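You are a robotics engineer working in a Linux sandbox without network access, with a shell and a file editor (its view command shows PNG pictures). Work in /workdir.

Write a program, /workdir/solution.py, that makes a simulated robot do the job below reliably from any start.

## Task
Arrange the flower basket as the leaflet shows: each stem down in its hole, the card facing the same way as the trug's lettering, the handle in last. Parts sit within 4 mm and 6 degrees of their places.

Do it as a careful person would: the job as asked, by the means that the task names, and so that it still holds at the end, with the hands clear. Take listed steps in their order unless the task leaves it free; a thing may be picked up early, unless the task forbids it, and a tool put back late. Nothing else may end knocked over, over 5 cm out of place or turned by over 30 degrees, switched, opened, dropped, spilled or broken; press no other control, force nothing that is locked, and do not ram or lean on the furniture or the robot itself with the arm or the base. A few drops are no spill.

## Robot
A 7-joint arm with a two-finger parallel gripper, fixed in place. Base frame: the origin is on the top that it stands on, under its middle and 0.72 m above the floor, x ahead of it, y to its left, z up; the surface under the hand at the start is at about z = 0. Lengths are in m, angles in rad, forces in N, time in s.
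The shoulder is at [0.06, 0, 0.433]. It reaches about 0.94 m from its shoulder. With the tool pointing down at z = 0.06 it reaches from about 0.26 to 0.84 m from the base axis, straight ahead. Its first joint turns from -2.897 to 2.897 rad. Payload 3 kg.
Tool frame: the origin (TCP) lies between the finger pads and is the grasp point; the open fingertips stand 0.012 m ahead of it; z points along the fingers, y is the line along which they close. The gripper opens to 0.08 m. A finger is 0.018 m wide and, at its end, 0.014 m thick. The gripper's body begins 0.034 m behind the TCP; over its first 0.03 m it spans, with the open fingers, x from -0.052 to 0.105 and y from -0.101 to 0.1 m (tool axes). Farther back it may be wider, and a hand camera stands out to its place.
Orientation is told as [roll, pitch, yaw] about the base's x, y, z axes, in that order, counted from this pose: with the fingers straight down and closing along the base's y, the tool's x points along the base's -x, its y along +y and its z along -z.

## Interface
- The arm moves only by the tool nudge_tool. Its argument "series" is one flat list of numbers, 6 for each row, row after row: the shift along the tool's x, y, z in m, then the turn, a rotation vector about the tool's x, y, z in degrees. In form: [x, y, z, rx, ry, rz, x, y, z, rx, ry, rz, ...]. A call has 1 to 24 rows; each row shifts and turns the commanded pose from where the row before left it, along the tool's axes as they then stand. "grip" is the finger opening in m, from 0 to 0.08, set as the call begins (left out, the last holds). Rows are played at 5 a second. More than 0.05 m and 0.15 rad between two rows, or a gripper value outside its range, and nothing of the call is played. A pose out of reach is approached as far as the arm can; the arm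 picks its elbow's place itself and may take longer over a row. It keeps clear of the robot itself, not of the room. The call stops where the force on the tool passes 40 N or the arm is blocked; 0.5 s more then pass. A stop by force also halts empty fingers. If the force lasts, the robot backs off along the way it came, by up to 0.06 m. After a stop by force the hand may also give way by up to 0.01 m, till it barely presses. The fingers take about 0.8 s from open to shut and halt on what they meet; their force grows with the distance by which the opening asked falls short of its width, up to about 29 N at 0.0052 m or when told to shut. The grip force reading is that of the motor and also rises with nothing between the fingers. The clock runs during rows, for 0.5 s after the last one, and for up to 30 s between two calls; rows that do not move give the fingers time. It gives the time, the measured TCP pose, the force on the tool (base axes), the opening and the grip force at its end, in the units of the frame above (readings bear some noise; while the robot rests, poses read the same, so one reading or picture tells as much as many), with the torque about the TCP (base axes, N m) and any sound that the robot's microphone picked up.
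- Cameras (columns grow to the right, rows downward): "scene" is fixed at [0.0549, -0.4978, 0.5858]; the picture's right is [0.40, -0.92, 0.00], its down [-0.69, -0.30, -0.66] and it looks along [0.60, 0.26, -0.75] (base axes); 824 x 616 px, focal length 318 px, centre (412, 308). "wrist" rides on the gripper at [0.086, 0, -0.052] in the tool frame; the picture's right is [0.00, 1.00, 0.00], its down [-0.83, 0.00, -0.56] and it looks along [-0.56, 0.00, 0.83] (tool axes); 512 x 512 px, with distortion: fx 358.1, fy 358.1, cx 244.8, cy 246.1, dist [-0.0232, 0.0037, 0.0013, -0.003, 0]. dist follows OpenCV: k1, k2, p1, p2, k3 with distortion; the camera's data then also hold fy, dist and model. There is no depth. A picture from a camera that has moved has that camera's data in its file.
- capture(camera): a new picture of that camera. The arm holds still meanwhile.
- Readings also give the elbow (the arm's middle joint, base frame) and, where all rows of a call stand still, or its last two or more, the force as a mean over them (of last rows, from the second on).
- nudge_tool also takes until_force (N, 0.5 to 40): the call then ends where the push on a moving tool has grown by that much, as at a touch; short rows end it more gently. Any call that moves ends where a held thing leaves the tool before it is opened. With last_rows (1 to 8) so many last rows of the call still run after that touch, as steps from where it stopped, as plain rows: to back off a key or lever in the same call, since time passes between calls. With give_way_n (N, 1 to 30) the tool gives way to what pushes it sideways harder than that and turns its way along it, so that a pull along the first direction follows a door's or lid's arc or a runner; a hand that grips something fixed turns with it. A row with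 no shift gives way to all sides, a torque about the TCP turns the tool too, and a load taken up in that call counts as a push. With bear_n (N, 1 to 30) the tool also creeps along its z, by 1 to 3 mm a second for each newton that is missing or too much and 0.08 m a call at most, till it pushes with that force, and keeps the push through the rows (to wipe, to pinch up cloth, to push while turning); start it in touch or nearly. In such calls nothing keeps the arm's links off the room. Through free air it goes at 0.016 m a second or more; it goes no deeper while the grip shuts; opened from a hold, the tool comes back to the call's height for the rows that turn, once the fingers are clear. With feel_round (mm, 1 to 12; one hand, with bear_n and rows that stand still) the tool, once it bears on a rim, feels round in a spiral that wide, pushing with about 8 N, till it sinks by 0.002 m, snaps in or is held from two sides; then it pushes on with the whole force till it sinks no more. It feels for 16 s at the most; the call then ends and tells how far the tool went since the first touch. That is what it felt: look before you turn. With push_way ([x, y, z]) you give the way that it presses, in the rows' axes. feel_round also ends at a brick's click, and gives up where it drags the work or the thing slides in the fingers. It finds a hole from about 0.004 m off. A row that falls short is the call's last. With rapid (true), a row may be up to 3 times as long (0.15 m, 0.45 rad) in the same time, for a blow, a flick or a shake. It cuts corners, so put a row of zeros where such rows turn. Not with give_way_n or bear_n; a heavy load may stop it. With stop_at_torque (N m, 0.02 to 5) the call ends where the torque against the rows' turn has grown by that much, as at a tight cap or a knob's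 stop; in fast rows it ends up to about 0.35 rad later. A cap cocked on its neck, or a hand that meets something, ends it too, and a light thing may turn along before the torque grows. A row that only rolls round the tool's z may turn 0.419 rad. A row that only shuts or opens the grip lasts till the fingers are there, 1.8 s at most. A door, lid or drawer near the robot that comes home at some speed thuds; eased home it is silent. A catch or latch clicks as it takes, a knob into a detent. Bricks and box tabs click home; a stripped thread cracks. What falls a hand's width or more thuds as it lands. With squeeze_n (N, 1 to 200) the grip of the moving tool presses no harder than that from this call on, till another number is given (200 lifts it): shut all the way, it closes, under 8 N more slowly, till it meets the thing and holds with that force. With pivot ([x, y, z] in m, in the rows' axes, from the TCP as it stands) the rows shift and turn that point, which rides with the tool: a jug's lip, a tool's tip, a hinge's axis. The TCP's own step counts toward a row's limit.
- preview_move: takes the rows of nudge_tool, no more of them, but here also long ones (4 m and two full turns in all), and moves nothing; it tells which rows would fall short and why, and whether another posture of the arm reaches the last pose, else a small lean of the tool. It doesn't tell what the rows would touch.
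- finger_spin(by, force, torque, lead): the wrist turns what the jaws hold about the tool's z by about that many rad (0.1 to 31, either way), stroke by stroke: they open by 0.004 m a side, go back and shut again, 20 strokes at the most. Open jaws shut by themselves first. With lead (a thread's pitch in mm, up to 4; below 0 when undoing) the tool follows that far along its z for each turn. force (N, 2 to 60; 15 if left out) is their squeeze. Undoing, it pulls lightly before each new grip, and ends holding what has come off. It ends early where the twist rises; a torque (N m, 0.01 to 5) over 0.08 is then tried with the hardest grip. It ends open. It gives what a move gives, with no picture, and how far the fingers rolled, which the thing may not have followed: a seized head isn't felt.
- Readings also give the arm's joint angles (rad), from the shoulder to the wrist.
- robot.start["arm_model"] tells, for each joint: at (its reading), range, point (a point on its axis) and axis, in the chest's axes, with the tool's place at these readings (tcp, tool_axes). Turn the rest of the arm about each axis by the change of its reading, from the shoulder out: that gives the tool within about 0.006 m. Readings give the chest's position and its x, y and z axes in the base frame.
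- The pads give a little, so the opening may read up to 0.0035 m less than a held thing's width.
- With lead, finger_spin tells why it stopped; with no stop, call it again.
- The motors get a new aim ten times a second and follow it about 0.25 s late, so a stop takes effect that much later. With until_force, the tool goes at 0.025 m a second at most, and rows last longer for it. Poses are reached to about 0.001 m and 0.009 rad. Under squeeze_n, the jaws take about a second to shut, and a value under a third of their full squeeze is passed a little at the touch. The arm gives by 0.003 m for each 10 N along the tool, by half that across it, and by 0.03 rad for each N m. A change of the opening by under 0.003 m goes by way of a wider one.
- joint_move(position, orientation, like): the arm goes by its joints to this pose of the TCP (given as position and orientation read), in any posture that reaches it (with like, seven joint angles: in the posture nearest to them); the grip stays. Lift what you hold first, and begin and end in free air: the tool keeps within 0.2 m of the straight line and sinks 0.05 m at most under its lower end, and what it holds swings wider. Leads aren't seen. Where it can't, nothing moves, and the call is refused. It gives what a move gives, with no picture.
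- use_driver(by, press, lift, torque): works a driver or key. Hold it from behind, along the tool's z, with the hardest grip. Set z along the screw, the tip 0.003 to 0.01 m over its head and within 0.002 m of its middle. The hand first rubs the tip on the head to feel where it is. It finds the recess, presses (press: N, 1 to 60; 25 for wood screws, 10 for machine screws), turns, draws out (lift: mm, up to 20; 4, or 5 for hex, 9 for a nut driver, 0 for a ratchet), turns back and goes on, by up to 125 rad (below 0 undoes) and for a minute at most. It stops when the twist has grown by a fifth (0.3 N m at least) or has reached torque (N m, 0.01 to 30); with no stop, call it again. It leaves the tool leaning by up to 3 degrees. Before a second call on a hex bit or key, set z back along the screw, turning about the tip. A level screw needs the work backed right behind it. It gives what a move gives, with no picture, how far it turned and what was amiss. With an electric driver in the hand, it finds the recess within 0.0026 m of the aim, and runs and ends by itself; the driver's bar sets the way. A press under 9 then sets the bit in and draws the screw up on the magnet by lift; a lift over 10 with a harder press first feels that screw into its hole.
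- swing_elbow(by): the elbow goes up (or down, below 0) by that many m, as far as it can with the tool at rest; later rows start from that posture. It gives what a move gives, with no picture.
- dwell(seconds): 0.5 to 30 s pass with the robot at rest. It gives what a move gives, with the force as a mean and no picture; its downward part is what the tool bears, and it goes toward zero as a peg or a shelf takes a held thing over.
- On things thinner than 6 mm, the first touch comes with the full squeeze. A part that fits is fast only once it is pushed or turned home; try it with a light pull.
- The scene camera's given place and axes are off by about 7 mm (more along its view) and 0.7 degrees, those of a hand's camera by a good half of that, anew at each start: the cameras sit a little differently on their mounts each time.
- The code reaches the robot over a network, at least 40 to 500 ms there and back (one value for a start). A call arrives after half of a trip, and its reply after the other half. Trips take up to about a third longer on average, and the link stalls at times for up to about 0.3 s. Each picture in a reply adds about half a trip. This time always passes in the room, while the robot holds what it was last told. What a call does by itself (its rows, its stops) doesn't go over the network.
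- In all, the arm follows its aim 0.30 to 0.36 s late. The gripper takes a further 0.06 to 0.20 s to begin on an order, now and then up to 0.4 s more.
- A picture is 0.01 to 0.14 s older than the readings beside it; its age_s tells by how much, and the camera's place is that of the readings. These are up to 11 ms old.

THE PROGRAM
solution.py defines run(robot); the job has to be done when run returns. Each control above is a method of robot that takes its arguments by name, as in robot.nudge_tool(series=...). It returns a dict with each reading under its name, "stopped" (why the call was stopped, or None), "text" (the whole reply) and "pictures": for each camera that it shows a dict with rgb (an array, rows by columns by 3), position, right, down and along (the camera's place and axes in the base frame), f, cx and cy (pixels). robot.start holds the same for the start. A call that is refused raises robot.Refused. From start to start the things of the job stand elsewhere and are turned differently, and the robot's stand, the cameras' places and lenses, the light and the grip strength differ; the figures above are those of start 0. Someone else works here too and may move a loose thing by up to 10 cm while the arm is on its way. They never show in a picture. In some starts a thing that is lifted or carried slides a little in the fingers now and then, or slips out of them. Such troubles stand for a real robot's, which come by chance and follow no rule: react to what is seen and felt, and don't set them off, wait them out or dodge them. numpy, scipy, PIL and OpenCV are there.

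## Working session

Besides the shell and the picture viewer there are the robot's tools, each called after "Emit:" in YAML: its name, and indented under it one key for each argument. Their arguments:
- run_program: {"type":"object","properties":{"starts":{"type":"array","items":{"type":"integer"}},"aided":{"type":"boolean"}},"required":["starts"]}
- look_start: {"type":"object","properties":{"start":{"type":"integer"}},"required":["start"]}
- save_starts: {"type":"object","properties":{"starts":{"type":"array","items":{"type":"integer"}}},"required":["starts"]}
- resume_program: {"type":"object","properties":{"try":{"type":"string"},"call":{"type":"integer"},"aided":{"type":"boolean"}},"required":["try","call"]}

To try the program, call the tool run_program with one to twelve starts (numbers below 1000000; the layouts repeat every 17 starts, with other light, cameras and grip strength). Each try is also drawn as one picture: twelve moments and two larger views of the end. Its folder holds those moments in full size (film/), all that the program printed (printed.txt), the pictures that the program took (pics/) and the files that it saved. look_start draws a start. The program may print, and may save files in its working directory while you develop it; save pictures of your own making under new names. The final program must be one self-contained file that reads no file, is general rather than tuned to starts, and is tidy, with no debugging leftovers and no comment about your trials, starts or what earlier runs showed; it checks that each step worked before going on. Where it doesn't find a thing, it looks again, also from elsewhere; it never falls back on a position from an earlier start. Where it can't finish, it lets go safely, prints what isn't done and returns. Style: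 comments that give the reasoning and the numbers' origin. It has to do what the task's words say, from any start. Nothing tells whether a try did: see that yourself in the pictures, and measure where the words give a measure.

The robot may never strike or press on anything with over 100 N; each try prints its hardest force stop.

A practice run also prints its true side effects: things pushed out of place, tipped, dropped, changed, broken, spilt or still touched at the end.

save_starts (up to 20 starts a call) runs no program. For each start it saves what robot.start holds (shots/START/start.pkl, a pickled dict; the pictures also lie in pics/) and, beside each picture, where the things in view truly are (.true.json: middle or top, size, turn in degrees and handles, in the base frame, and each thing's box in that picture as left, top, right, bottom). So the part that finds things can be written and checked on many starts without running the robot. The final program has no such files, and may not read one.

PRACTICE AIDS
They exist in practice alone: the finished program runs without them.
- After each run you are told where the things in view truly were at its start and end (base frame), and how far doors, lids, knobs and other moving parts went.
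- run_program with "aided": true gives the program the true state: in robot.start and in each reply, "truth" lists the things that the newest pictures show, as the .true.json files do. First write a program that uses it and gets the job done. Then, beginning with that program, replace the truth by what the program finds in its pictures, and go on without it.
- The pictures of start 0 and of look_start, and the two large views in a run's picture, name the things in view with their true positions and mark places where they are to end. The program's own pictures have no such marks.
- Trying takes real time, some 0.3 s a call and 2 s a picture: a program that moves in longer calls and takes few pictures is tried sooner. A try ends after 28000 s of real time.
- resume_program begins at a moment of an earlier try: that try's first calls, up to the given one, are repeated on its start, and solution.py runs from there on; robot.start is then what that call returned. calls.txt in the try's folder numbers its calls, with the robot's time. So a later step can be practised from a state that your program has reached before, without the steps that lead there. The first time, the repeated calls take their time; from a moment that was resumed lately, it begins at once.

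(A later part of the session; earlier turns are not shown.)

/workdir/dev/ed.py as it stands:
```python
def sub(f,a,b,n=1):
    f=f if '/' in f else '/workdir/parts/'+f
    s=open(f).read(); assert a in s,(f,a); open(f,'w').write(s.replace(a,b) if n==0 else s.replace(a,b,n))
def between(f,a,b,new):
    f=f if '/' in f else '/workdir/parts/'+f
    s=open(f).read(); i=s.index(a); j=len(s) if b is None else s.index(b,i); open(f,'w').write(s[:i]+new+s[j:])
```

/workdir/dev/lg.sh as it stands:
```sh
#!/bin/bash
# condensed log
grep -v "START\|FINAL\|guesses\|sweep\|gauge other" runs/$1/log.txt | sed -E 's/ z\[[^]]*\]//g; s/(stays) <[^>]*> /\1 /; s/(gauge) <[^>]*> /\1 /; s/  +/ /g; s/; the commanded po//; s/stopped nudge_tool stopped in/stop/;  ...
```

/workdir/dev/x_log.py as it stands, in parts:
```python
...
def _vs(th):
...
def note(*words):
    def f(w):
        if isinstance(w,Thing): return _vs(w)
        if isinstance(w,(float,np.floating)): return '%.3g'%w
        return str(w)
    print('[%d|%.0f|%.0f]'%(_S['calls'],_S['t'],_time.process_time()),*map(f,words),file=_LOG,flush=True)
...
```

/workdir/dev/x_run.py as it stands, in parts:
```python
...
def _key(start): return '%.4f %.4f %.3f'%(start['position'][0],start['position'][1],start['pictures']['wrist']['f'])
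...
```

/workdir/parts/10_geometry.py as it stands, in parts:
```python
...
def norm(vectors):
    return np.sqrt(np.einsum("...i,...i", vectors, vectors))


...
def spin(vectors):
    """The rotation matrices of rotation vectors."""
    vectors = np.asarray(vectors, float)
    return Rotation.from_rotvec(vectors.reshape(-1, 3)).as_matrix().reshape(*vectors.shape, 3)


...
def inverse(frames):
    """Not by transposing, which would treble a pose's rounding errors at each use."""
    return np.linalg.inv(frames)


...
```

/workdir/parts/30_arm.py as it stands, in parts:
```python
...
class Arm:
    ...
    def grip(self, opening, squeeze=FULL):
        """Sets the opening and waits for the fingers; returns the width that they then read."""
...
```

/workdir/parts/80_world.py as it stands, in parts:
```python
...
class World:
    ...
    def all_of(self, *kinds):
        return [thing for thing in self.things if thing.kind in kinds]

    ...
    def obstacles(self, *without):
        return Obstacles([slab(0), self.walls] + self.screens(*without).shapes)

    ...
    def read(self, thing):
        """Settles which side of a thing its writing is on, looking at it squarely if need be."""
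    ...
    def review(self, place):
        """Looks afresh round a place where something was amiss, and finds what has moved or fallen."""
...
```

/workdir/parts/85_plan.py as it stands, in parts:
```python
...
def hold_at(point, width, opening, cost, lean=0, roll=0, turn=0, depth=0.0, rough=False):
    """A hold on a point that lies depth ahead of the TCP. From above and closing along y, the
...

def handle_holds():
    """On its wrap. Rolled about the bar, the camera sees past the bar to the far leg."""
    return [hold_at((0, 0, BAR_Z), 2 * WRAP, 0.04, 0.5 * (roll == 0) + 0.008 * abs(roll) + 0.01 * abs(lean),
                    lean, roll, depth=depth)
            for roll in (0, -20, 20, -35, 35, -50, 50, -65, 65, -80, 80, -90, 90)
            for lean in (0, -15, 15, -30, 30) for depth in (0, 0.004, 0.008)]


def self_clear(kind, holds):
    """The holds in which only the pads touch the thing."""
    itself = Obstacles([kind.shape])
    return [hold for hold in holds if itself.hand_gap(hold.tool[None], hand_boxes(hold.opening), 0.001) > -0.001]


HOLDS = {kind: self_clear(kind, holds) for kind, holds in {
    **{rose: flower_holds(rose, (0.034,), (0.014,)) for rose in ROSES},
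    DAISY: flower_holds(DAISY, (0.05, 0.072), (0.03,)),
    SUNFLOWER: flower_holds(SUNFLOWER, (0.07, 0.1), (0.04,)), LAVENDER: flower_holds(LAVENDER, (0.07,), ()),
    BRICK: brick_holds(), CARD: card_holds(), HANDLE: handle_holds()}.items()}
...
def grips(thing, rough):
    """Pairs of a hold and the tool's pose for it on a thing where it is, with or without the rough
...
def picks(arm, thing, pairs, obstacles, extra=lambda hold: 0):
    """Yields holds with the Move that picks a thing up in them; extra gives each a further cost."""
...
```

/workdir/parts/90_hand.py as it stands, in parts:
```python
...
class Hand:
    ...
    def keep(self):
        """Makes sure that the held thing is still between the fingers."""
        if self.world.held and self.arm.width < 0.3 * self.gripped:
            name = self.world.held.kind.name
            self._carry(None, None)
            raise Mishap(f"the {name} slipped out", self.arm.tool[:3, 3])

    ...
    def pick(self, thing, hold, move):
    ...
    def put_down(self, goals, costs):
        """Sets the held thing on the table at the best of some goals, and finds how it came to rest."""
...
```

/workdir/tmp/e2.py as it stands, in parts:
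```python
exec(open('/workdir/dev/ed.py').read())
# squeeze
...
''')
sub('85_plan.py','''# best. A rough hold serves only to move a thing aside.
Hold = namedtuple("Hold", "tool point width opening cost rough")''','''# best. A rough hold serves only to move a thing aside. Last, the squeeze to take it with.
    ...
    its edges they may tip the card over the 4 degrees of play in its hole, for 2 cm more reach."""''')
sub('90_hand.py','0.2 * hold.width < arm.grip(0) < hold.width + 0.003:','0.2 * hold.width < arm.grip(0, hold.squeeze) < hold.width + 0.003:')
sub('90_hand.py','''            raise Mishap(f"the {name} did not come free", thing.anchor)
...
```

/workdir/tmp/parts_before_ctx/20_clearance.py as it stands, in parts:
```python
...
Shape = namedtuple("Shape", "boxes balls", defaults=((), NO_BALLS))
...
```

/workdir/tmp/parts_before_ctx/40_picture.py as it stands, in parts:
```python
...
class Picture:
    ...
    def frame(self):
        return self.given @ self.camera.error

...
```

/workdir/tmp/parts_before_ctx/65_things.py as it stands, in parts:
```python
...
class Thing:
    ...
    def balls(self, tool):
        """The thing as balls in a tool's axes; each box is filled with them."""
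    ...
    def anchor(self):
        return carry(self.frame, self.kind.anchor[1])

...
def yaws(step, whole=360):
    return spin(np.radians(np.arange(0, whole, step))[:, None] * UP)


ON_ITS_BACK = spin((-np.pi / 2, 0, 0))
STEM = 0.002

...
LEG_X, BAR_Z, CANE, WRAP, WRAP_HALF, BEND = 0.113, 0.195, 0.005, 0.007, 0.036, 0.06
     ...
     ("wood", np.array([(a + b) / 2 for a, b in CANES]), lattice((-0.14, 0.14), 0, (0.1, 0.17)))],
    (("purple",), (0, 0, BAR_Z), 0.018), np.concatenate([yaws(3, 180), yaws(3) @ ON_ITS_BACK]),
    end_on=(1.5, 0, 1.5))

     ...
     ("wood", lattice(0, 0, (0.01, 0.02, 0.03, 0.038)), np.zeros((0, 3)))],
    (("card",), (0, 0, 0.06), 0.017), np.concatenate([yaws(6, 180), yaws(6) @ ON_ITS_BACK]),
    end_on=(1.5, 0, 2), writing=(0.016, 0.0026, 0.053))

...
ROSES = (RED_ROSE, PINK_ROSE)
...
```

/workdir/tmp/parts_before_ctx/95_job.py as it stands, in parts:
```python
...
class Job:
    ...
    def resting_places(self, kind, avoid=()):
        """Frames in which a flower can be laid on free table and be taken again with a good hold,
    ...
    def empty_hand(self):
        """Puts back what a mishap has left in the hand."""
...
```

View /workdir/runs/015_start12/film.png

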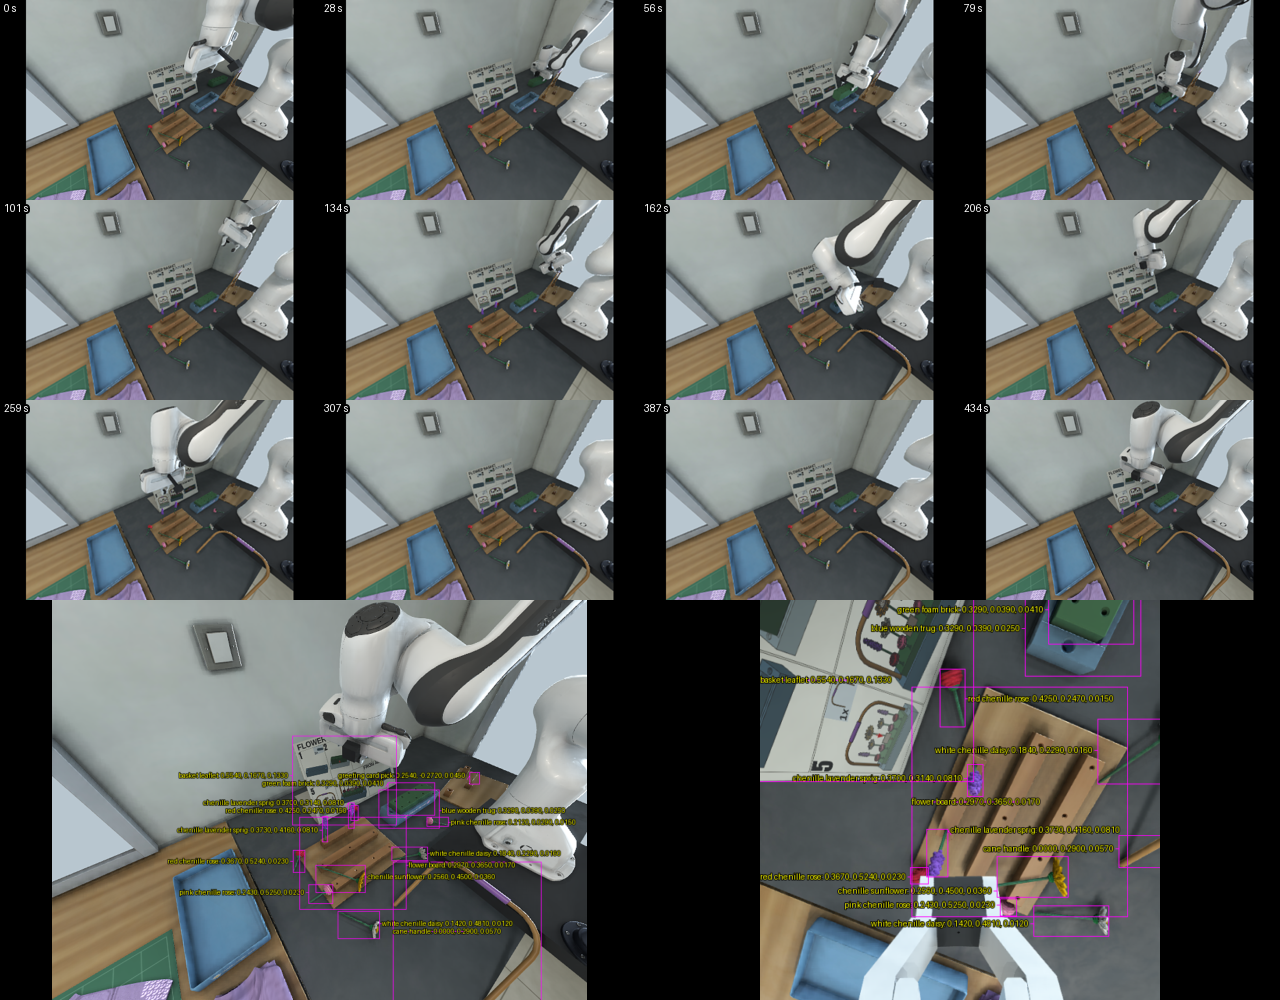

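```bash
cd /workdir; dev/lg.sh 015_start7 210 | head -60; grep -h "left the tool" runs/01[3-5]*/log.txt | cut -c1-260 | head; cat dev/x_log.py
```

```text
[0|0|4] LAY ANEW <red rose [0.246 0.535 0.023] err[-1.8 -0.5 -0. ] dtilt0> rim/w18/z63/o34R 2.24
[3|6|4] stays <red rose [0.246 0.536 0.023] err[-1.5 -0.1 -0. ] dtilt-0> 1 0.861 1 0.000807
[5|11|4] reached <red rose [0.246 0.536 0.023] err[-1.5 -0.1 -0. ] dtilt-0> [ 0.2 -0.6 -0.2] [ 0.6 0. -0.2]
[7|14|4] gripped 0.0201 0.018
[8|16|4] stop row 3: the held thing left the toolse is now the measured one [0.5, 0.3, 0.4]
[10|19|4] MISHAP the red rose did not come free
[16|29|6] stays <flower board [0.337 0.48 0.017] err[ 0.9 -0.2 -0. ] dtilt0 dyaw-0.0> 2 0.843 0.959 0.000599
[16|29|6] stays <sunflower [0.293 0.442 0.036] err[-0.1 0. -0.3] dtilt-0> 2 0.937 1 0.000442
[16|29|6] stays <daisy [0.195 0.413 0.011] err[ 0.5 -1. 0.4] dtilt-1> 2 0.871 1 0.000462
[16|29|6] stays <red rose [0.162 0.523 0.015] err[-0.8 -1.4 0. ] dtilt-0> 2 0.97 1 0.00119
[16|29|6] stays <pink rose [0.213 0.338 0.015] err[ 0.7 -1.1 -0.1] dtilt0> 2 0.912 1 0.00101
[16|29|6] stays <red rose [0.247 0.536 0.029] err[-2.3 0.3 10.9] dtilt13> 2 0.275 1 0.000652
[16|29|8] LAY ANEW <red rose [0.247 0.536 0.029] err[-1.8 0.3 10.9] dtilt13> rim/w18/z63/o34R 2.25
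[19|36|8] stays <red rose [0.252 0.537 0.029] err[ 2.9 0.6 10.8] dtilt13> 1 0.385 0.881 0.00607
[21|42|8] reached <red rose [0.247 0.536 0.029] err[-1.8 0.3 10.9] dtilt13> [-0.4 -0.1 0.5] [-1.2 0.9 -0.4]
[23|46|8] no grip 0.0001
[25|49|8] MISHAP the fingers did not get the red rose
[30|57|9] stays <flower board [0.336 0.48 0.017] err[ 0.3 -0.2 -0. ] dtilt0 dyaw-0.0> 2 0.886 0.942 0.000566
[30|57|10] stays <sunflower [0.293 0.442 0.036] err[-0.3 -0.5 0.1] dtilt-0> 2 0.918 1 0.00107
[30|57|10] stays <daisy [0.196 0.413 0.011] err[ 0.9 -1.4 0.5] dtilt-1> 2 0.886 0.958 0.000582
[30|57|10] stays <red rose [0.162 0.522 0.015] err[-0.7 -1.6 0. ] dtilt-0> 2 0.961 1 0.000272
[30|57|10] stays <pink rose [0.213 0.338 0.015] err[ 0.8 -1.3 -0.1] dtilt0> 2 0.855 1 0.000272
[30|57|10] stays <lavender [0.407 0.536 0.08 ] err[-0.6 -0.3 -0.5] dtilt-0> 2 0.784 0.804 0.000905
[30|57|10] stays <lavender [0.413 0.435 0.08 ] err[ 0.2 1.1 -0.5] dtilt-0> 2 0.759 0.815 0.00153
[33|65|12] settle <red rose [0.249 0.537 0.018] err[-0.9 0. 0.3] dtilt-1> 2 0.624 0.722 [0.5 0.39 0.07 0.59 0.6 ]
[33|65|13] LAY ANEW <red rose [0.249 0.537 0.018] err[-0.9 0. 0.3] dtilt-1> rim/w18/z63/o34R 2.65
[36|72|13] stays <red rose [0.25 0.537 0.018] err[-0.1 -0.2 0.3] dtilt-1> 1 0.885 1 0.00121
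[38|78|13] reached <red rose [0.25 0.537 0.018] err[-0.1 -0.2 0.3] dtilt-1> [-0.6 0.2 -0.4] [-0.3 0.1 0. ]
[40|82|13] gripped 0.0185 0.018
[41|83|13] stop row 4: the held thing left the toolse is now the measured one [0.9, -0.7, 0.5]
[43|87|13] MISHAP the red rose did not come free
[48|96|14] stays <flower board [0.337 0.48 0.017] err[ 0.7 -0.1 -0. ] dtilt0 dyaw-0.0> 2 0.95 0.936 0.000367
[48|96|14] stays <sunflower [0.293 0.441 0.036] err[ 0.4 -0.6 0.2] dtilt-0> 2 0.85 1 0.000448
[48|96|15] stays <daisy [0.196 0.412 0.011] err[ 1.2 -1.6 0.5] dtilt-1> 2 0.857 0.977 0.000432
[48|96|15] stays <red rose [0.162 0.522 0.015] err[-0.5 -1.8 -0. ] dtilt-0> 2 0.945 1 0.000286
[48|96|15] stays <pink rose [0.213 0.337 0.015] err[ 1. -1.7 -0.1] dtilt0> 2 0.834 1 0.000495
[48|96|15] stays <lavender [0.408 0.536 0.08 ] err[-0. 0.1 -0.5] dtilt-0> 2 0.774 0.812 0.000606
[48|96|15] stays <lavender [0.414 0.435 0.081] err[ 0.7 1. -0.5] dtilt-1> 2 0.701 0.821 0.000393
[48|96|15] stays <red rose [0.253 0.536 0.026] err[ 2.5 -0.3 8.4] dtilt-1> 2 0.372 0.761 0.0038
[48|96|16] LAY ANEW <red rose [0.251 0.536 0.026] err[-0.4 0.2 8.4] dtilt-1> 75/w30/z63/o46 1.79
[51|103|16] stays <red rose [0.248 0.537 0.026] err[-3.4 0.6 8.3] dtilt-1> 1 0.307 1 0.00389
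[53|108|16] reached <red rose [0.251 0.536 0.026] err[-0.4 0.2 8.4] dtilt-1> [-0.4 -1.5 0. ] [ 0.7 0.4 -0.2]
[54|110|16] gripped 0.0133 0.03
[58|123|18] stop row 10: touch [0.9, 1.2, 0.0]
[65|134|20] settle <red rose [0.031 0.502 0.01 ] err[-0.5 -1.3 1.3] dtilt-1> 2 0.759 0.759 [ 0.04 0.59 -0.1 0.08 0.11 0.69]
[66|138|20] cpu 20.1
[11|34|19]   stopped nudge_tool stopped in row 7: the held thing left the tool; the commanded pose is now the measured one [-0.6, -0.5, -0.3]
[28|76|31]   stopped joint_move the held thing left the tool; the commanded pose is now the measured one [0.1, -1.0, 0.7]
[115|296|79]   stopped nudge_tool stopped in row 1: the held thing left the tool; the commanded pose is now the measured one [-0.2, -0.5, 0.0]
[286|694|134]   stopped nudge_tool stopped in row 1: the held thing left the tool; the commanded pose is now the measured one [0.9, 0.5, 0.3]
[307|743|143]   stopped nudge_tool stopped in row 1: the held thing left the tool; the commanded pose is now the measured one [0.0, 0.0, -0.4]
[343|830|159]   stopped nudge_tool stopped in row 1: the held thing left the tool; the commanded pose is now the measured one [0.3, -0.1, 0.7]
[410|994|188]   stopped nudge_tool stopped in row 1: the held thing left the tool; the commanded pose is now the measured one [-0.3, 0.2, 0.7]
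[355|787|175]   stopped nudge_tool stopped in row 1: the held thing left the tool; the commanded pose is now the measured one [0.4, -0.6, 0.9]
[385|850|189]   stopped nudge_tool stopped in row 1: the held thing left the tool; the commanded pose is now the measured one [-0.2, -0.5, 0.9]
[176|426|127]   stopped nudge_tool stopped in row 10: the held thing left the tool; the commanded pose is now the measured on [-0.8, -1.0, 0.2]


# ---- development only ----
import pickle as _pickle, time as _time, traceback as _tb
np.set_printoptions(suppress=True,precision=4,linewidth=200)
_LOG=open('log.txt','w'); _S=dict(t=0.0,truth=[],calls=0,pics=[],cap=1750)
_MID={'trug':(0,0,.025),'brick':(0,0,.029),'flower board':(0,0,.017),'handle board':(0,0,.018),'leaflet':(0,.0965,.133),'handle':(0,0,.101),'card':(0,0,.037),'red rose':(0,0,.036),'pink rose':(0,0,.036),'daisy':(0,0,.054),'sunflower':(0,0,.071),'lavender':(0,0,.0725)}
_KEY={'handle':'cane','red rose':'red ch','pink rose':'pink ch','daisy':'daisy','sunflower':'sunfl','lavender':'lavender'}
def _vs(th):
    n=th.kind.name; c=carry(th.frame,_MID[n]); L=[t for t in _S['truth'] if _KEY.get(n,n) in t['name']]
    s='<%s %s z%s'%(n,np.round(c,3),np.round(th.frame[:3,2],2))
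    if L:
        t=min(L,key=lambda t:norm(c-t['centre'])); e=1000*(c-t['centre'])
        s+=' err%s'%np.round(e,1) if norm(e)<40 else ' FALSE?'
        s+=' dtilt%.0f'%(np.degrees(np.arccos(np.clip(th.frame[2,2],-1,1)))-t.get('tilt',0))
        if n in('trug','brick','card','handle','leaflet') or 'board' in n: s+=' dyaw%.1f'%((np.degrees(yaw_of(th.frame))-t['yaw']+180)%360-180)
    return s+'>'
def note(*words):
    def f(w):
        if isinstance(w,Thing): return _vs(w)
        if isinstance(w,(float,np.floating)): return '%.3g'%w
        return str(w)
    print('[%d|%.0f|%.0f]'%(_S['calls'],_S['t'],_time.process_time()),*map(f,words),file=_LOG,flush=True)
class _Spy:
    def __init__(s,robot): s.r=robot; s.Refused=robot.Refused; s.start=robot.start; s._take(robot.start)
    def _take(s,o):
        _S['t']=o.get('time',_S['t']) or _S['t']
        new=o.get('truth') or []
        names=[t['name'] for t in new]
        old=[u for u in _S['truth'] if u['name'] not in names or ('chenille' in u['name'] and 'sunfl' not in u['name'] and names.count(u['name'])<2 and all(t['name']!=u['name'] or norm(np.subtract(t['centre'],u['centre']))>0.004 for t in new))]
        _S['truth']=list(new)+old[:40]
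    def __getattr__(s,name):
        def call(**k):
            _S['calls']+=1
            if _S['t']>_S['cap'] or _time.process_time()>1500: _S['cap']+=40; raise Trouble('dev cap')
            try: o=getattr(s.r,name)(**k)
            except s.r.Refused as e:
                note('REFUSED',name,str(e)[:150],{a:np.round(b,3) for a,b in k.items() if a!='series'}); raise
            s._take(o)
            if name=='joint_move' and np.abs(np.subtract(o['joint angles'],k['like'])).max()>0.15: note('  POSTURE off',np.round(np.subtract(o['joint angles'],k['like']),2))
            if o.get('stopped'): note('  stopped',name,str(o['stopped'])[:90],o.get('wrist_force'))
            if o.get('sound') or 'thud' in o.get('text',''): note('  SOUND',[l for l in o.get('text','').split('\n') if 'thud' in l or 'sound' in l])
            return o
        return call
_snap=Eyes.shoot
def _snap2(self):
    p=_snap(self); p.call=_S['calls']; _S['pics'].append(dict(call=p.call,tool=self.arm.tool,width=self.arm.width,joints=self.arm.joints,truth=_S['truth'],held=self.held)); return p
Eyes.shoot=_snap2
def _dump(world,name):
    _pickle.dump(dict(things=[(t.kind.name,t.frame) for t in world.things],walls=tuple(world.walls),error=world.eyes.wrist.error,balance=world.eyes.wrist.balance,pics=_S['pics'],truth=_S['truth'],joints=world.arm.joints,call=_S['calls']),open(name,'wb'))
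```

```bash
cd /workdir; cat parts/88_gauge* parts/20_clear* parts/60_look*; cat dev/t_dry.py
```

```text
# ---------------------------------------------------------------------------------------------
# Gauging: how a thing sits in the fingers. The pads leave it free to slide in their plane and to
# turn about the line between them. The pivot is the gripped point with the tool's axes.
# ---------------------------------------------------------------------------------------------


def gauge_rigid(thing, pivot, picture, fingers):
    """The frame of a held brick, card or handle, and whether the picture tells it."""

    def fitted(start, doubts):
        seen = Thing(thing.kind, start)
        match, = fit_outlines([Fit(seen, [picture], doubts, pivot, fingers)], REACHES[2:])
        return match.found + 0.5 * score(thing.kind, seen.frame, [picture]), match.found, seen.frame

    best = fitted(thing.frame, (0.001, 0.0005, 0.001, 0.03, 0.03, 0.03))
    if best[1] < 0.5:
        slides = lattice(np.linspace(-0.012, 0.012, 7), 0, np.linspace(-0.012, 0.012, 7))
        turns = np.linspace(-0.8, 0.8, 65)
        trials = pose(slides[:, None], spin(turns[:, None] * (0, 1, 0))).reshape(-1, 4, 4)
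        frames = thing.frame @ pivot @ trials @ inverse(pivot)
        unlikely = (8 * norm(slides)[:, None] + 0.1 * np.abs(turns)).ravel()
        other = fitted(frames[(score(thing.kind, frames, [picture]) - unlikely).argmax()],
                       (0.003, 0.0005, 0.003, 0.04, 0.08, 0.04))
        note("gauge other", best[:2], other[:2])
        best = other if other[0] > best[0] + 0.3 else best
    note("gauge rigid", best[0], best[1])
    return (best[2], True) if best[1] > 0.25 else (thing.frame, False)


def stem_ends(flower, side, picture):
    """Looks along a flower's stem for its tip and its neck. Yields those that show, each as a point
    in the flower's frame, the picture's row that it is at, and how many rows that may be off."""
    stalk, head = flower.kind.parts[:2]
    zs = np.arange(-0.05, 0.14, 0.00025)
    across_it = np.linspace(-0.003, 0.003, 13)[:, None] * side
    pixels = picture.pixels(carry(flower.frame, zs[:, None] * UP)[:, None] + across_it)
    # Glints wash out the stem's colour, but it stays greener than what is on both sides of it.
    red, green, blue = np.log(ndimage.uniform_filter(picture.sample(picture.rgb, pixels), (7, 2, 1)) + 0.02).T
    tint, greens = green - (red + blue) / 2, picture.sample(picture.mask("green"), pixels)
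    thin = ramp(tint[6] - np.maximum(tint[1], tint[12]), 0.045, 0.05)
    thick = np.maximum(greens[:, [2, 10]].mean(1), picture.sample(picture.mask(head.colour), pixels[:, 6]))
    shown = picture.shows(pixels[:, 6])
    off_green = shown & (greens[:, [0, 12]].max(1) < 0.5)
    # Blur puts the tip 0.6 mm farther out, and the round calyx the neck as much farther in.
    for z, signs, clear, length, within, doubt in (
            (-0.0006, thin, off_green, 32, 0.05, 2),
            (stalk.points[:, 2].max() + 0.0006, thick, shown, 16, 0.012, 4)):
        rise = ndimage.correlate1d(signs, np.repeat([-1, 0, 1], (length, 1, length)) / length)
        rise *= ndimage.minimum_filter1d(clear, length) * np.sqrt(np.maximum(1 - ((zs - z) / within) ** 2, 0))
        note("stem end", z, 1000 * (zs[rise.argmax()] - z), rise.max())
        if rise.max() > 0.55:
            yield z * UP, pixels[rise.argmax(), 6, 1], doubt


def gauge_flower(flower, pivot, picture, fingers):
    """The frame of a held flower, and whether its tip shows. In the shut fingers it looks pressed to
    55 % of its width. Its outline tells how it lies between them, and the ends of its stem how it
    has slid and turned."""
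    flatten = pivot @ np.diag([1, 0.55, 1, 1]) @ inverse(pivot)
    parts = [part._replace(points=carry(flatten, part.points)) for part in flower.kind.parts]
    seen = Thing(replace(flower.kind, parts=parts), flower.frame)
    fit_outlines([Fit(seen, [picture], (1e-5, 0.0005, 1e-5, 0.03, 1e-5, 0.03), pivot, fingers)], REACHES[2:])
    slides, turns, _ = lattice(np.arange(-0.008, 0.0081, 0.0004), np.arange(-0.5, 0.5, 0.002), 0).T
    trials = pose(slides[:, None] * pivot[2, :3], spin(turns[:, None] * (0, 1, 0)))
    frames = seen.frame @ pivot @ trials @ inverse(pivot)
    # The squeeze pushes a head up to 3 mm along its stem; turns are rare, but may be large.
    costs = 2 * np.log1p((slides / 0.003) ** 2) + 1.5 * np.log1p((turns / 0.015) ** 2)
    ends = list(stem_ends(seen, seen.frame[:3, :3] @ pivot[:3, 1], picture))
    for point, row, doubt in ends:
        costs += ((picture.pixels(carry(frames, point))[:, 1] - row) / doubt) ** 2 / 2
    return frames[costs.argmin()], any(point[2] < 0 for point, _, _ in ends)

# ---------------------------------------------------------------------------------------------
# Clearance. Things are boxes and balls; the hand is boxes along its own axes, the arm balls.
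# ---------------------------------------------------------------------------------------------

NO_BALLS = np.zeros((0, 4))
Shape = namedtuple("Shape", "boxes balls", defaults=((), NO_BALLS))


def box(frame, low, high):
    """The box between two corners given in frame, as its middle's pose and its half sizes."""
    low, high = np.asarray(low, float), np.asarray(high, float)
    return frame @ pose((low + high) / 2), np.abs(high - low) / 2


def rod(start, end, radius):
    """A round bar as a row of balls (x, y, z, radius), a radius apart."""
    count = int(np.ceil(norm(np.subtract(end, start)) / radius)) + 1
    return np.column_stack([np.linspace(start, end, count), np.full(count, radius)])


def bounds(balls):
    """The middle and the radius of one ball round them all."""
    middle = balls[:, :3].mean(0)
    return middle, (norm(balls[:, :3] - middle) + balls[:, 3]).max()


def carry_balls(frame, balls):
    return np.column_stack([carry(frame, balls[:, :3]), balls[:, 3]])


# The hand as (low corner, high corner, room to leave), in the tool's axes. The spans are the
# data sheet's, split into parts as the scene camera shows them. The arm tracks to 1 mm and
# 0.01 rad, so the room grows from 1.5 mm at the fingers to 10 mm at the wrist.
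HAND_PARTS = (
    ((-0.023, -0.102, -0.060), (0.023, 0.102, -0.034), 0.004),   # body, finger side
    ((-0.032, -0.104, -0.125), (0.032, 0.104, -0.060), 0.006),   # body, flange side, cable
    ((-0.053, -0.020, -0.082), (-0.020, 0.020, -0.042), 0.004),  # box on its back
    ((0.074, -0.014, -0.082), (0.110, 0.014, -0.044), 0.004),    # camera
    ((0.020, -0.007, -0.100), (0.080, 0.007, -0.064), 0.004),    # camera's boom
    ((-0.046, -0.097, -0.150), (0.046, 0.046, -0.098), 0.008),   # last link with its buttons
    ((-0.046, -0.046, -0.260), (0.046, 0.046, -0.150), 0.010),   # wrist
)
# A finger as (half width, thickness, from z, to z): it thickens toward its root.
FINGER_PARTS = ((0.009, 0.0145, -0.009, 0.012), (0.010, 0.021, -0.020, -0.009),
                (0.0105, 0.027, -0.036, -0.020))
FINGER_ROOM = 0.0015
ARM_ROOM = 0.015
# The robot's own stand, as the scene camera shows it: foot, plate, the base's back, mast, and
# the base's round column.
STAND = Shape([box(np.eye(4), (-0.140, -0.125, 0.00), (0.125, 0.140, 0.07)),
               box(np.eye(4), (-0.200, -0.140, 0.07), (0.153, 0.218, 0.10)),
               box(np.eye(4), (-0.100, -0.097, 0.10), (0.050, 0.097, 0.20)),
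               box(np.eye(4), (-0.190, 0.130, 0.10), (-0.110, 0.210, 1.20))],
              np.linspace((0.06, 0, 0.11, 0.078), (0.06, 0, 0.45, 0.06), 12))


def slab(height):
    """All that is under a height."""
    return Shape([box(np.eye(4), (-3, -3, -1), (3, 3, height))])


def hand_boxes(opening, fingers=True, body=True):
    """Middles, half sizes and the room to leave, for the hand at a finger opening."""
    parts = list(HAND_PARTS) if body else []
    if fingers:
        parts += [((-half, side * opening / 2, low), (half, side * (opening / 2 + thick), high),
                   FINGER_ROOM) for side in (-1, 1) for half, thick, low, high in FINGER_PARTS]
    low, high, room = (np.array(column, float) for column in zip(*parts))
    return (low + high) / 2, np.abs(high - low) / 2, room


def outside(offsets, halves):
    """Signed distance from boxes, of points told from their middles along their axes."""
    excess = np.abs(offsets) - halves
    return norm(np.maximum(excess, 0)) + np.minimum(excess.max(-1), 0)


def boxes_apart(frames, halves, middles, own_halves):
    """Widest gap over the 15 separating axes between boxes at frames (n) and each of some
    boxes (m) that lie along the axes: n x m, below 0 where they overlap."""
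    rotation = frames[:, :3, :3]
    slant = np.abs(rotation)
    offset = frames[:, None, :3, 3] - middles
    gap = (np.abs(offset) - own_halves - (slant @ halves[..., None])[:, None, :, 0]).max(-1)
    gap = np.maximum(gap, (np.abs(offset @ rotation) - halves[:, None] - own_halves @ slant).max(-1))
    theirs = slant[:, :, [1, 2, 0]] * halves[:, None, [2, 0, 1]] \
        + slant[:, :, [2, 0, 1]] * halves[:, None, [1, 2, 0]]
    for i, j, k in ((0, 1, 2), (1, 2, 0), (2, 0, 1)):
        span = np.abs(offset[..., k, None] * rotation[:, None, j]
                      - offset[..., j, None] * rotation[:, None, k])
        ours = own_halves[:, j, None] * slant[:, None, k] + own_halves[:, k, None] * slant[:, None, j]
        length = np.sqrt(np.maximum(1 - rotation[:, None, i] ** 2, 0))
        edge = (span - ours - theirs[:, None, i]) / np.maximum(length, 1e-3)
        gap = np.maximum(gap, np.where(length > 1e-3, edge, -np.inf).max(-1))
    return gap


class Obstacles:
    """A set of shapes that the hand, the arm and what they hold must keep off."""

    FAR = 0.06  # gaps wider than this are all alike

    def __init__(self, shapes):
        self.shapes = list(shapes)
        boxes = [each for shape in self.shapes for each in shape.boxes]
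        self.frames = np.array([frame for frame, _ in boxes]).reshape(-1, 4, 4)
        self.halves = np.array([half for _, half in boxes]).reshape(-1, 3)
        self.back = inverse(self.frames)
        self.clusters = [(shape.balls, *bounds(shape.balls)) for shape in self.shapes if len(shape.balls)]

    def _from_boxes(self, points):
        """Distance of each point (n) from each box (m): n x m."""
        return outside(carry(self.back, points), self.halves[:, None]).T

    def point_gap(self, points):
        """Distance from each point to the nearest shape, up to FAR at least."""
        flat = points.reshape(-1, 3)
        gap = self._from_boxes(flat).min(1, initial=1.0)
        for balls, middle, size in self.clusters:
            near = np.flatnonzero(norm(flat - middle) - size < np.minimum(gap, 2.5 * self.FAR))
            if len(near):
                apart = cdist(flat[near], balls[:, :3]) - balls[:, 3]
                gap[near] = np.minimum(gap[near], apart.min(1))
        return gap.reshape(points.shape[:-1])

    def hand_gap(self, tools, hand, far=FAR):
        """What is left, beyond the room it needs, between the hand and the shapes at each pose."""
        middles, halves, room = hand
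        gap, back = np.full(len(tools), far), inverse(tools)
        # A ball of 0.19 m round the middle of the hand's body holds all of it.
        core, reach = carry(tools, (0.0, 0.0, -0.11)), 0.19 + far
        which, other = np.nonzero(self._from_boxes(core) < reach)
        apart = boxes_apart(back[which] @ self.frames[other], self.halves[other], middles, halves)
        np.minimum.at(gap, which, (apart - room).min(1))
        for balls, middle, size in self.clusters:
            if norm(core - middle).min(initial=9) > reach + size:
                continue
            rough = outside(carry(back, middle)[:, None] - middles, halves) - size - room
            which, part = np.nonzero(rough < gap[:, None])
            local = carry(back[which], balls[:, :3]) - middles[part, None]
            apart = (outside(local, halves[part, None]) - balls[:, 3]).min(1) - room[part]
            np.minimum.at(gap, which, apart)
        return gap

    def load_gap(self, tools, load):
        """The same for balls that ride with the tool."""
        gap = np.full(len(tools), self.FAR)
        for balls in np.array_split(load, len(load) // 40 + 1) if len(load) else []:
            middle, size = bounds(balls)
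            near = self.point_gap(carry(tools, middle)) < size + gap
            apart = self.point_gap(carry(tools[near], balls[:, :3])) - balls[:, 3]
            gap[near] = np.minimum(gap[near], apart.min(1))
        return gap

    def hides(self, eyes, points):
        """Whether the shapes hide each of some points from each eye: eyes x points."""
        ways, runs = unit(eyes[:, None] - points), np.geomspace(0.002, 0.22, 18)[:, None]
        return self.point_gap(points[:, None] + runs * ways[:, :, None]).min(-1) < 0


# ---------------------------------------------------------------------------------------------
# Looking: bringing the hand's camera to where it sees a place.
# ---------------------------------------------------------------------------------------------


class Eyes:
    """Takes pictures, and keeps those of the hand's camera."""

    def __init__(self, robot, arm):
        self.robot, self.arm, self.pictures = robot, arm, []
        self.wrist, self.scene = Camera(), Camera()
        self.held = []  # the convex parts of what the hand holds, in the tool's axes
        self.first = Picture(robot.start["pictures"]["wrist"], Camera())
        self.mount = inverse(arm.tool) @ self.first.given

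    def in_view(self, tool, points):
        """The share of some points that the hand's camera would have in view at a pose."""
        moved = carry(self.first.given @ inverse(tool @ self.mount), points)
        return self.first.shows(self.first.pixels(moved)).mean()

    def overview(self):
        return Picture(self.robot.capture(camera="scene")["pictures"]["scene"], self.scene)

    def shoot(self):
        return Picture(self.robot.capture(camera="wrist")["pictures"]["wrist"], self.wrist)

    def keep(self, picture):
        """Keeps the picture just taken as one of the table: the fingers and what they hold are left out."""
        fingers = [corners(middle - half, middle + half) for middle, half, _ in zip(*hand_boxes(self.arm.width, body=False))]
        for points in fingers + self.held:
            picture.blank(carry(self.arm.tool, points))
        self.pictures.append(picture)
        return picture

    def snap(self):
        return self.keep(self.shoot())

    def look(self, target, directions, costs, distances, obstacles, height):
        """A picture of target from one of the directions, each with its cost, and from one of the
        distances, the first being best; None if the arm gets to none of them."""
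        eyes = target + np.multiply.outer(distances, directions).reshape(-1, 3)
        cost = np.add.outer(0.25 * np.arange(len(distances)), costs).ravel()
        along = unit(target - eyes)
        right = unit(np.cross(along, (0.6, 0.8, 0.01)))
        axes = np.stack([right, np.cross(along, right), along], -1)
        rolls = spin(np.arange(12)[:, None] * np.pi / 6 * UP)
        tools = (pose(eyes[:, None], axes[:, None] @ rolls) @ inverse(self.mount)).reshape(-1, 4, 4)
        # Poses with the fingers pointing down are the easiest on the arm's wrist.
        cost = np.repeat(cost, len(rolls)) + 0.5 * (1 + tools[:, 2, 2]) \
            + 0.05 * gap_between(self.arm.aim, tools)[1]
        return self.snap() if self.arm.go_to_any(tools, cost, obstacles, height) else None
# kinematic dry run: no pictures, no contacts
exec(open('/workdir/dev/t_map.py').read())
import traceback
exec(open('/workdir/dev/x_run.py').read().split('def _key')[0])
class Fake:
    class Refused(Exception): pass
    def __init__(s,k):
        s.start=start_of(k); s.chain=Chain(s.start); s.q=np.array(s.start['joint angles']); s.w=0.08; s.t=0; s.calls=0; s.pics=0
        a=Arm(s); s.T=a.tool; s.q=s.chain.solve(s.q[None],s.T[None],10)[0][0]; d=s.start['pictures']['wrist']; s.d=d
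        s.mount=inverse(s.T)@pose(d['position'],np.column_stack([d['right'],d['down'],d['along']])); s.expect=0.01
    def out(s,stopped=None):
        s.calls+=1
        return {'position':s.T[:3,3],'orientation':Rotation.from_matrix(s.T[:3,:3]@TOOL_DOWN).as_euler('xyz'),'joint angles':s.q,'grip_width':s.w,'wrist_force':[0,0,0],'stopped':stopped}
    def nudge_tool(s,series,grip=None,**k):
        R=np.reshape(series,(-1,6)); assert 1<=len(R)<=24 and norm(R[:,:3]).max()<=0.05 and np.radians(norm(R[:,3:])).max()<=0.15
        if grip is not None: s.w=grip if grip>0 else s.expect
        s.t+=0.8
        for r in R:
            T=s.T@pose(r[:3],spin(np.radians(r[3:]))); q,ok=s.chain.solve(s.q[None],T[None],8); s.t+=max(0.2,norm(r[:3])/0.025*('until_force' in k))
            if not ok[0]: print('   SHORT',T[:3,3]); return s.out('short')
            s.T,s.q=T,q[0]
        return s.out()
    def joint_move(s,position,orientation,like):
        s.T=pose(position,Rotation.from_euler('xyz',orientation).as_matrix()@TOOL_DOWN); s.t+=1.5+np.abs(s.q-like).max()*1.3; s.q=np.array(like); return s.out()
    def capture(s,camera):
        F=s.T@s.mount; s.pics+=1; s.t+=0.3
        return {'pictures':{'wrist':dict(s.d,position=F[:3,3],right=F[:3,0],down=F[:3,1],along=F[:3,2])}}
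V='-v' in sys.argv
def note(*w):
    if V or w[0] in('LAY ANEW','PLAN','MISHAP'): print('  [%.0f|%.0f]'%(R.t,time.process_time()-T0),*[('<%s %s>'%(x.kind.name,x.anchor.round(3)) if isinstance(x,Thing) else '%.3g'%x if isinstance(x,float) else x) for x in w],flush=True)
World.stays=lambda s,t,p:True
World.confirm=lambda s,t:bool(s.near_views(t))
Hand._gauge=lambda s,*p:bool(s.eyes.snap())
_pick=Hand.pick
def pick(s,thing,hold,move): R.expect=hold.width*0.8; return _pick(s,thing,hold,move)
Hand.pick=pick
if __name__=='__main__' and 't_dry' in sys.argv[0]:
  for k in [a for a in sys.argv[1:] if a[0]!='-']:
    w=pw(RUNS[int(k)]); R=Fake(int(k)); T0=time.process_time(); job=Job(R); job.world.things=w.things; job.world.walls=w.walls; job.world.unseen=0.08
    print('LAYOUT',k)
    try: job.build()
    except Exception: traceback.print_exc()
    print('END',k,'undone',len(job.basket.undone()),'t %.0f cpu %.0f calls %d pics %d'%(R.t,time.process_time()-T0,R.calls,R.pics),flush=True)
```

```bash
cd /workdir; cat > tmp/e1.py <<'EOF'
exec(open('/workdir/dev/ed.py').read())
between('85_plan.py','def handle_holds','def self_clear','''def handle_holds():
    """On its wrap, which has eight flats: between two of them it would turn in the fingers."""
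    return [hold_at((0, 0, BAR_Z), 2 * WRAP, 0.04, 0.004 * abs(roll) + 0.01 * abs(lean), lean, roll, depth=depth)
            for roll in (0, -45, 45, -90, 90) for lean in (0, -15, 15, -30, 30, -45, 45) for depth in (0, 0.004, 0.008)]


''')
sub('65_things.py','''ON_ITS_BACK = spin((-np.pi / 2, 0, 0))
''','''def leaning(step):
    """The ways in which a flat thing may stand, lie, or lean on something."""
    return np.concatenate([yaws(step, 180)] + [yaws(step) @ spin((tilt, 0, 0)) for tilt in np.radians((25, 48, 70, 90))])


''')
sub('65_things.py','np.concatenate([yaws(3, 180), yaws(3) @ ON_ITS_BACK]),\n    end_on=(1.5, 0, 1.5))','leaning(3), end_on=(1.5, 0, 1.5))')
sub('65_things.py','np.concatenate([yaws(6, 180), yaws(6) @ ON_ITS_BACK]),\n    end_on=(1.5, 0, 2), writing','leaning(6), end_on=(1.5, 0, 2), writing')
sub('90_hand.py','''        """Makes sure that the held thing is still between the fingers."""
''','''        """Makes sure that the held thing is still between the fingers."""
        if self.world.held and "left the tool" in (self.arm.stopped or ""):
            self.arm.grip(0)  # from a gentle squeeze they would be slow to show it
''')
EOF
python3 tmp/e1.py; grep -n "ON_ITS_BACK" parts/* dev/*.py | grep -v x_cache | cut -c1-120
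cat > dev/x_exp.py <<'EOF'

# experiment: rim holds
_run0=run
def run(robot):
    C=_pickle.loads(_CACHE).get(_key(robot.start)); k=C['k'] if C else -1; _S['cap']=330
    def b(job):
        variants=[(0.0195,4),(0.0150,4),(0.0195,8),(0.0150,8),(0.0170,6),(0.0150,14)]
        for n in range(8):
            depth,sq=variants[(n+k)%len(variants)]
            for rose in ROSES:
                HOLDS[rose]=[hold_at((0,0,0.063),0.018,0.018+spare,-8000*depth**2+35*(0.016-spare),roll=roll,depth=depth,rough=True)._replace(squeeze=sq) for roll in (90,-90) for spare in (0.016,0.008)]
            roses=[t for t in job.world.all_of(*ROSES) if not t.upright and t.frame[2,2]>-0.5]
            c={4:(0.538,0.081),7:(0.247,0.537)}.get(k)
            roses.sort(key=(lambda t:norm(t.anchor[:2]-c)) if c else job.laid.__getitem__)
            try:
                for th in roses:
                    pairs=grips(th,True); pairs=[(h,t) for h,t in pairs if h.opening<0.035]
                    ob=job.world.obstacles(th)
                    shape=th.kind.shape; th.kind.shape=Shape(balls=shape.balls[(shape.balls[:,2]>0.055)|(norm(shape.balls[:,:2])<0.0005)&(shape.balls[:,3]<0.0025)])
                    found=next(picks(job.arm,th,pairs,ob),None); th.kind.shape=shape
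                    if not found: continue
                    note('TRY',depth,sq,th,'tool z',found[1].stops[1][:3,2].round(2),'y',found[1].stops[1][:3,1].round(2))
                    job.laid[th]+=1
                    job.hand.pick(th,*found); note('LIFTED',job.arm.width,_vs(Thing(th.kind,job.arm.tool@inverse(job.hand.grasp))))
                    job.hand.put_down(*job.resting_places(th.kind)); note('OK',depth,sq)
                    break
            except Mishap as m:
                note('MISHAP',m,depth,sq)
                for p in m.places: job.world.review(p)
                job.empty_hand()
    Job.build=b
    _run0(robot)
EOF
dev/mk.sh dev/x_log.py dev/x_cache.py dev/x_run.py dev/x_exp.py
```

```text
2863 solution.py
```

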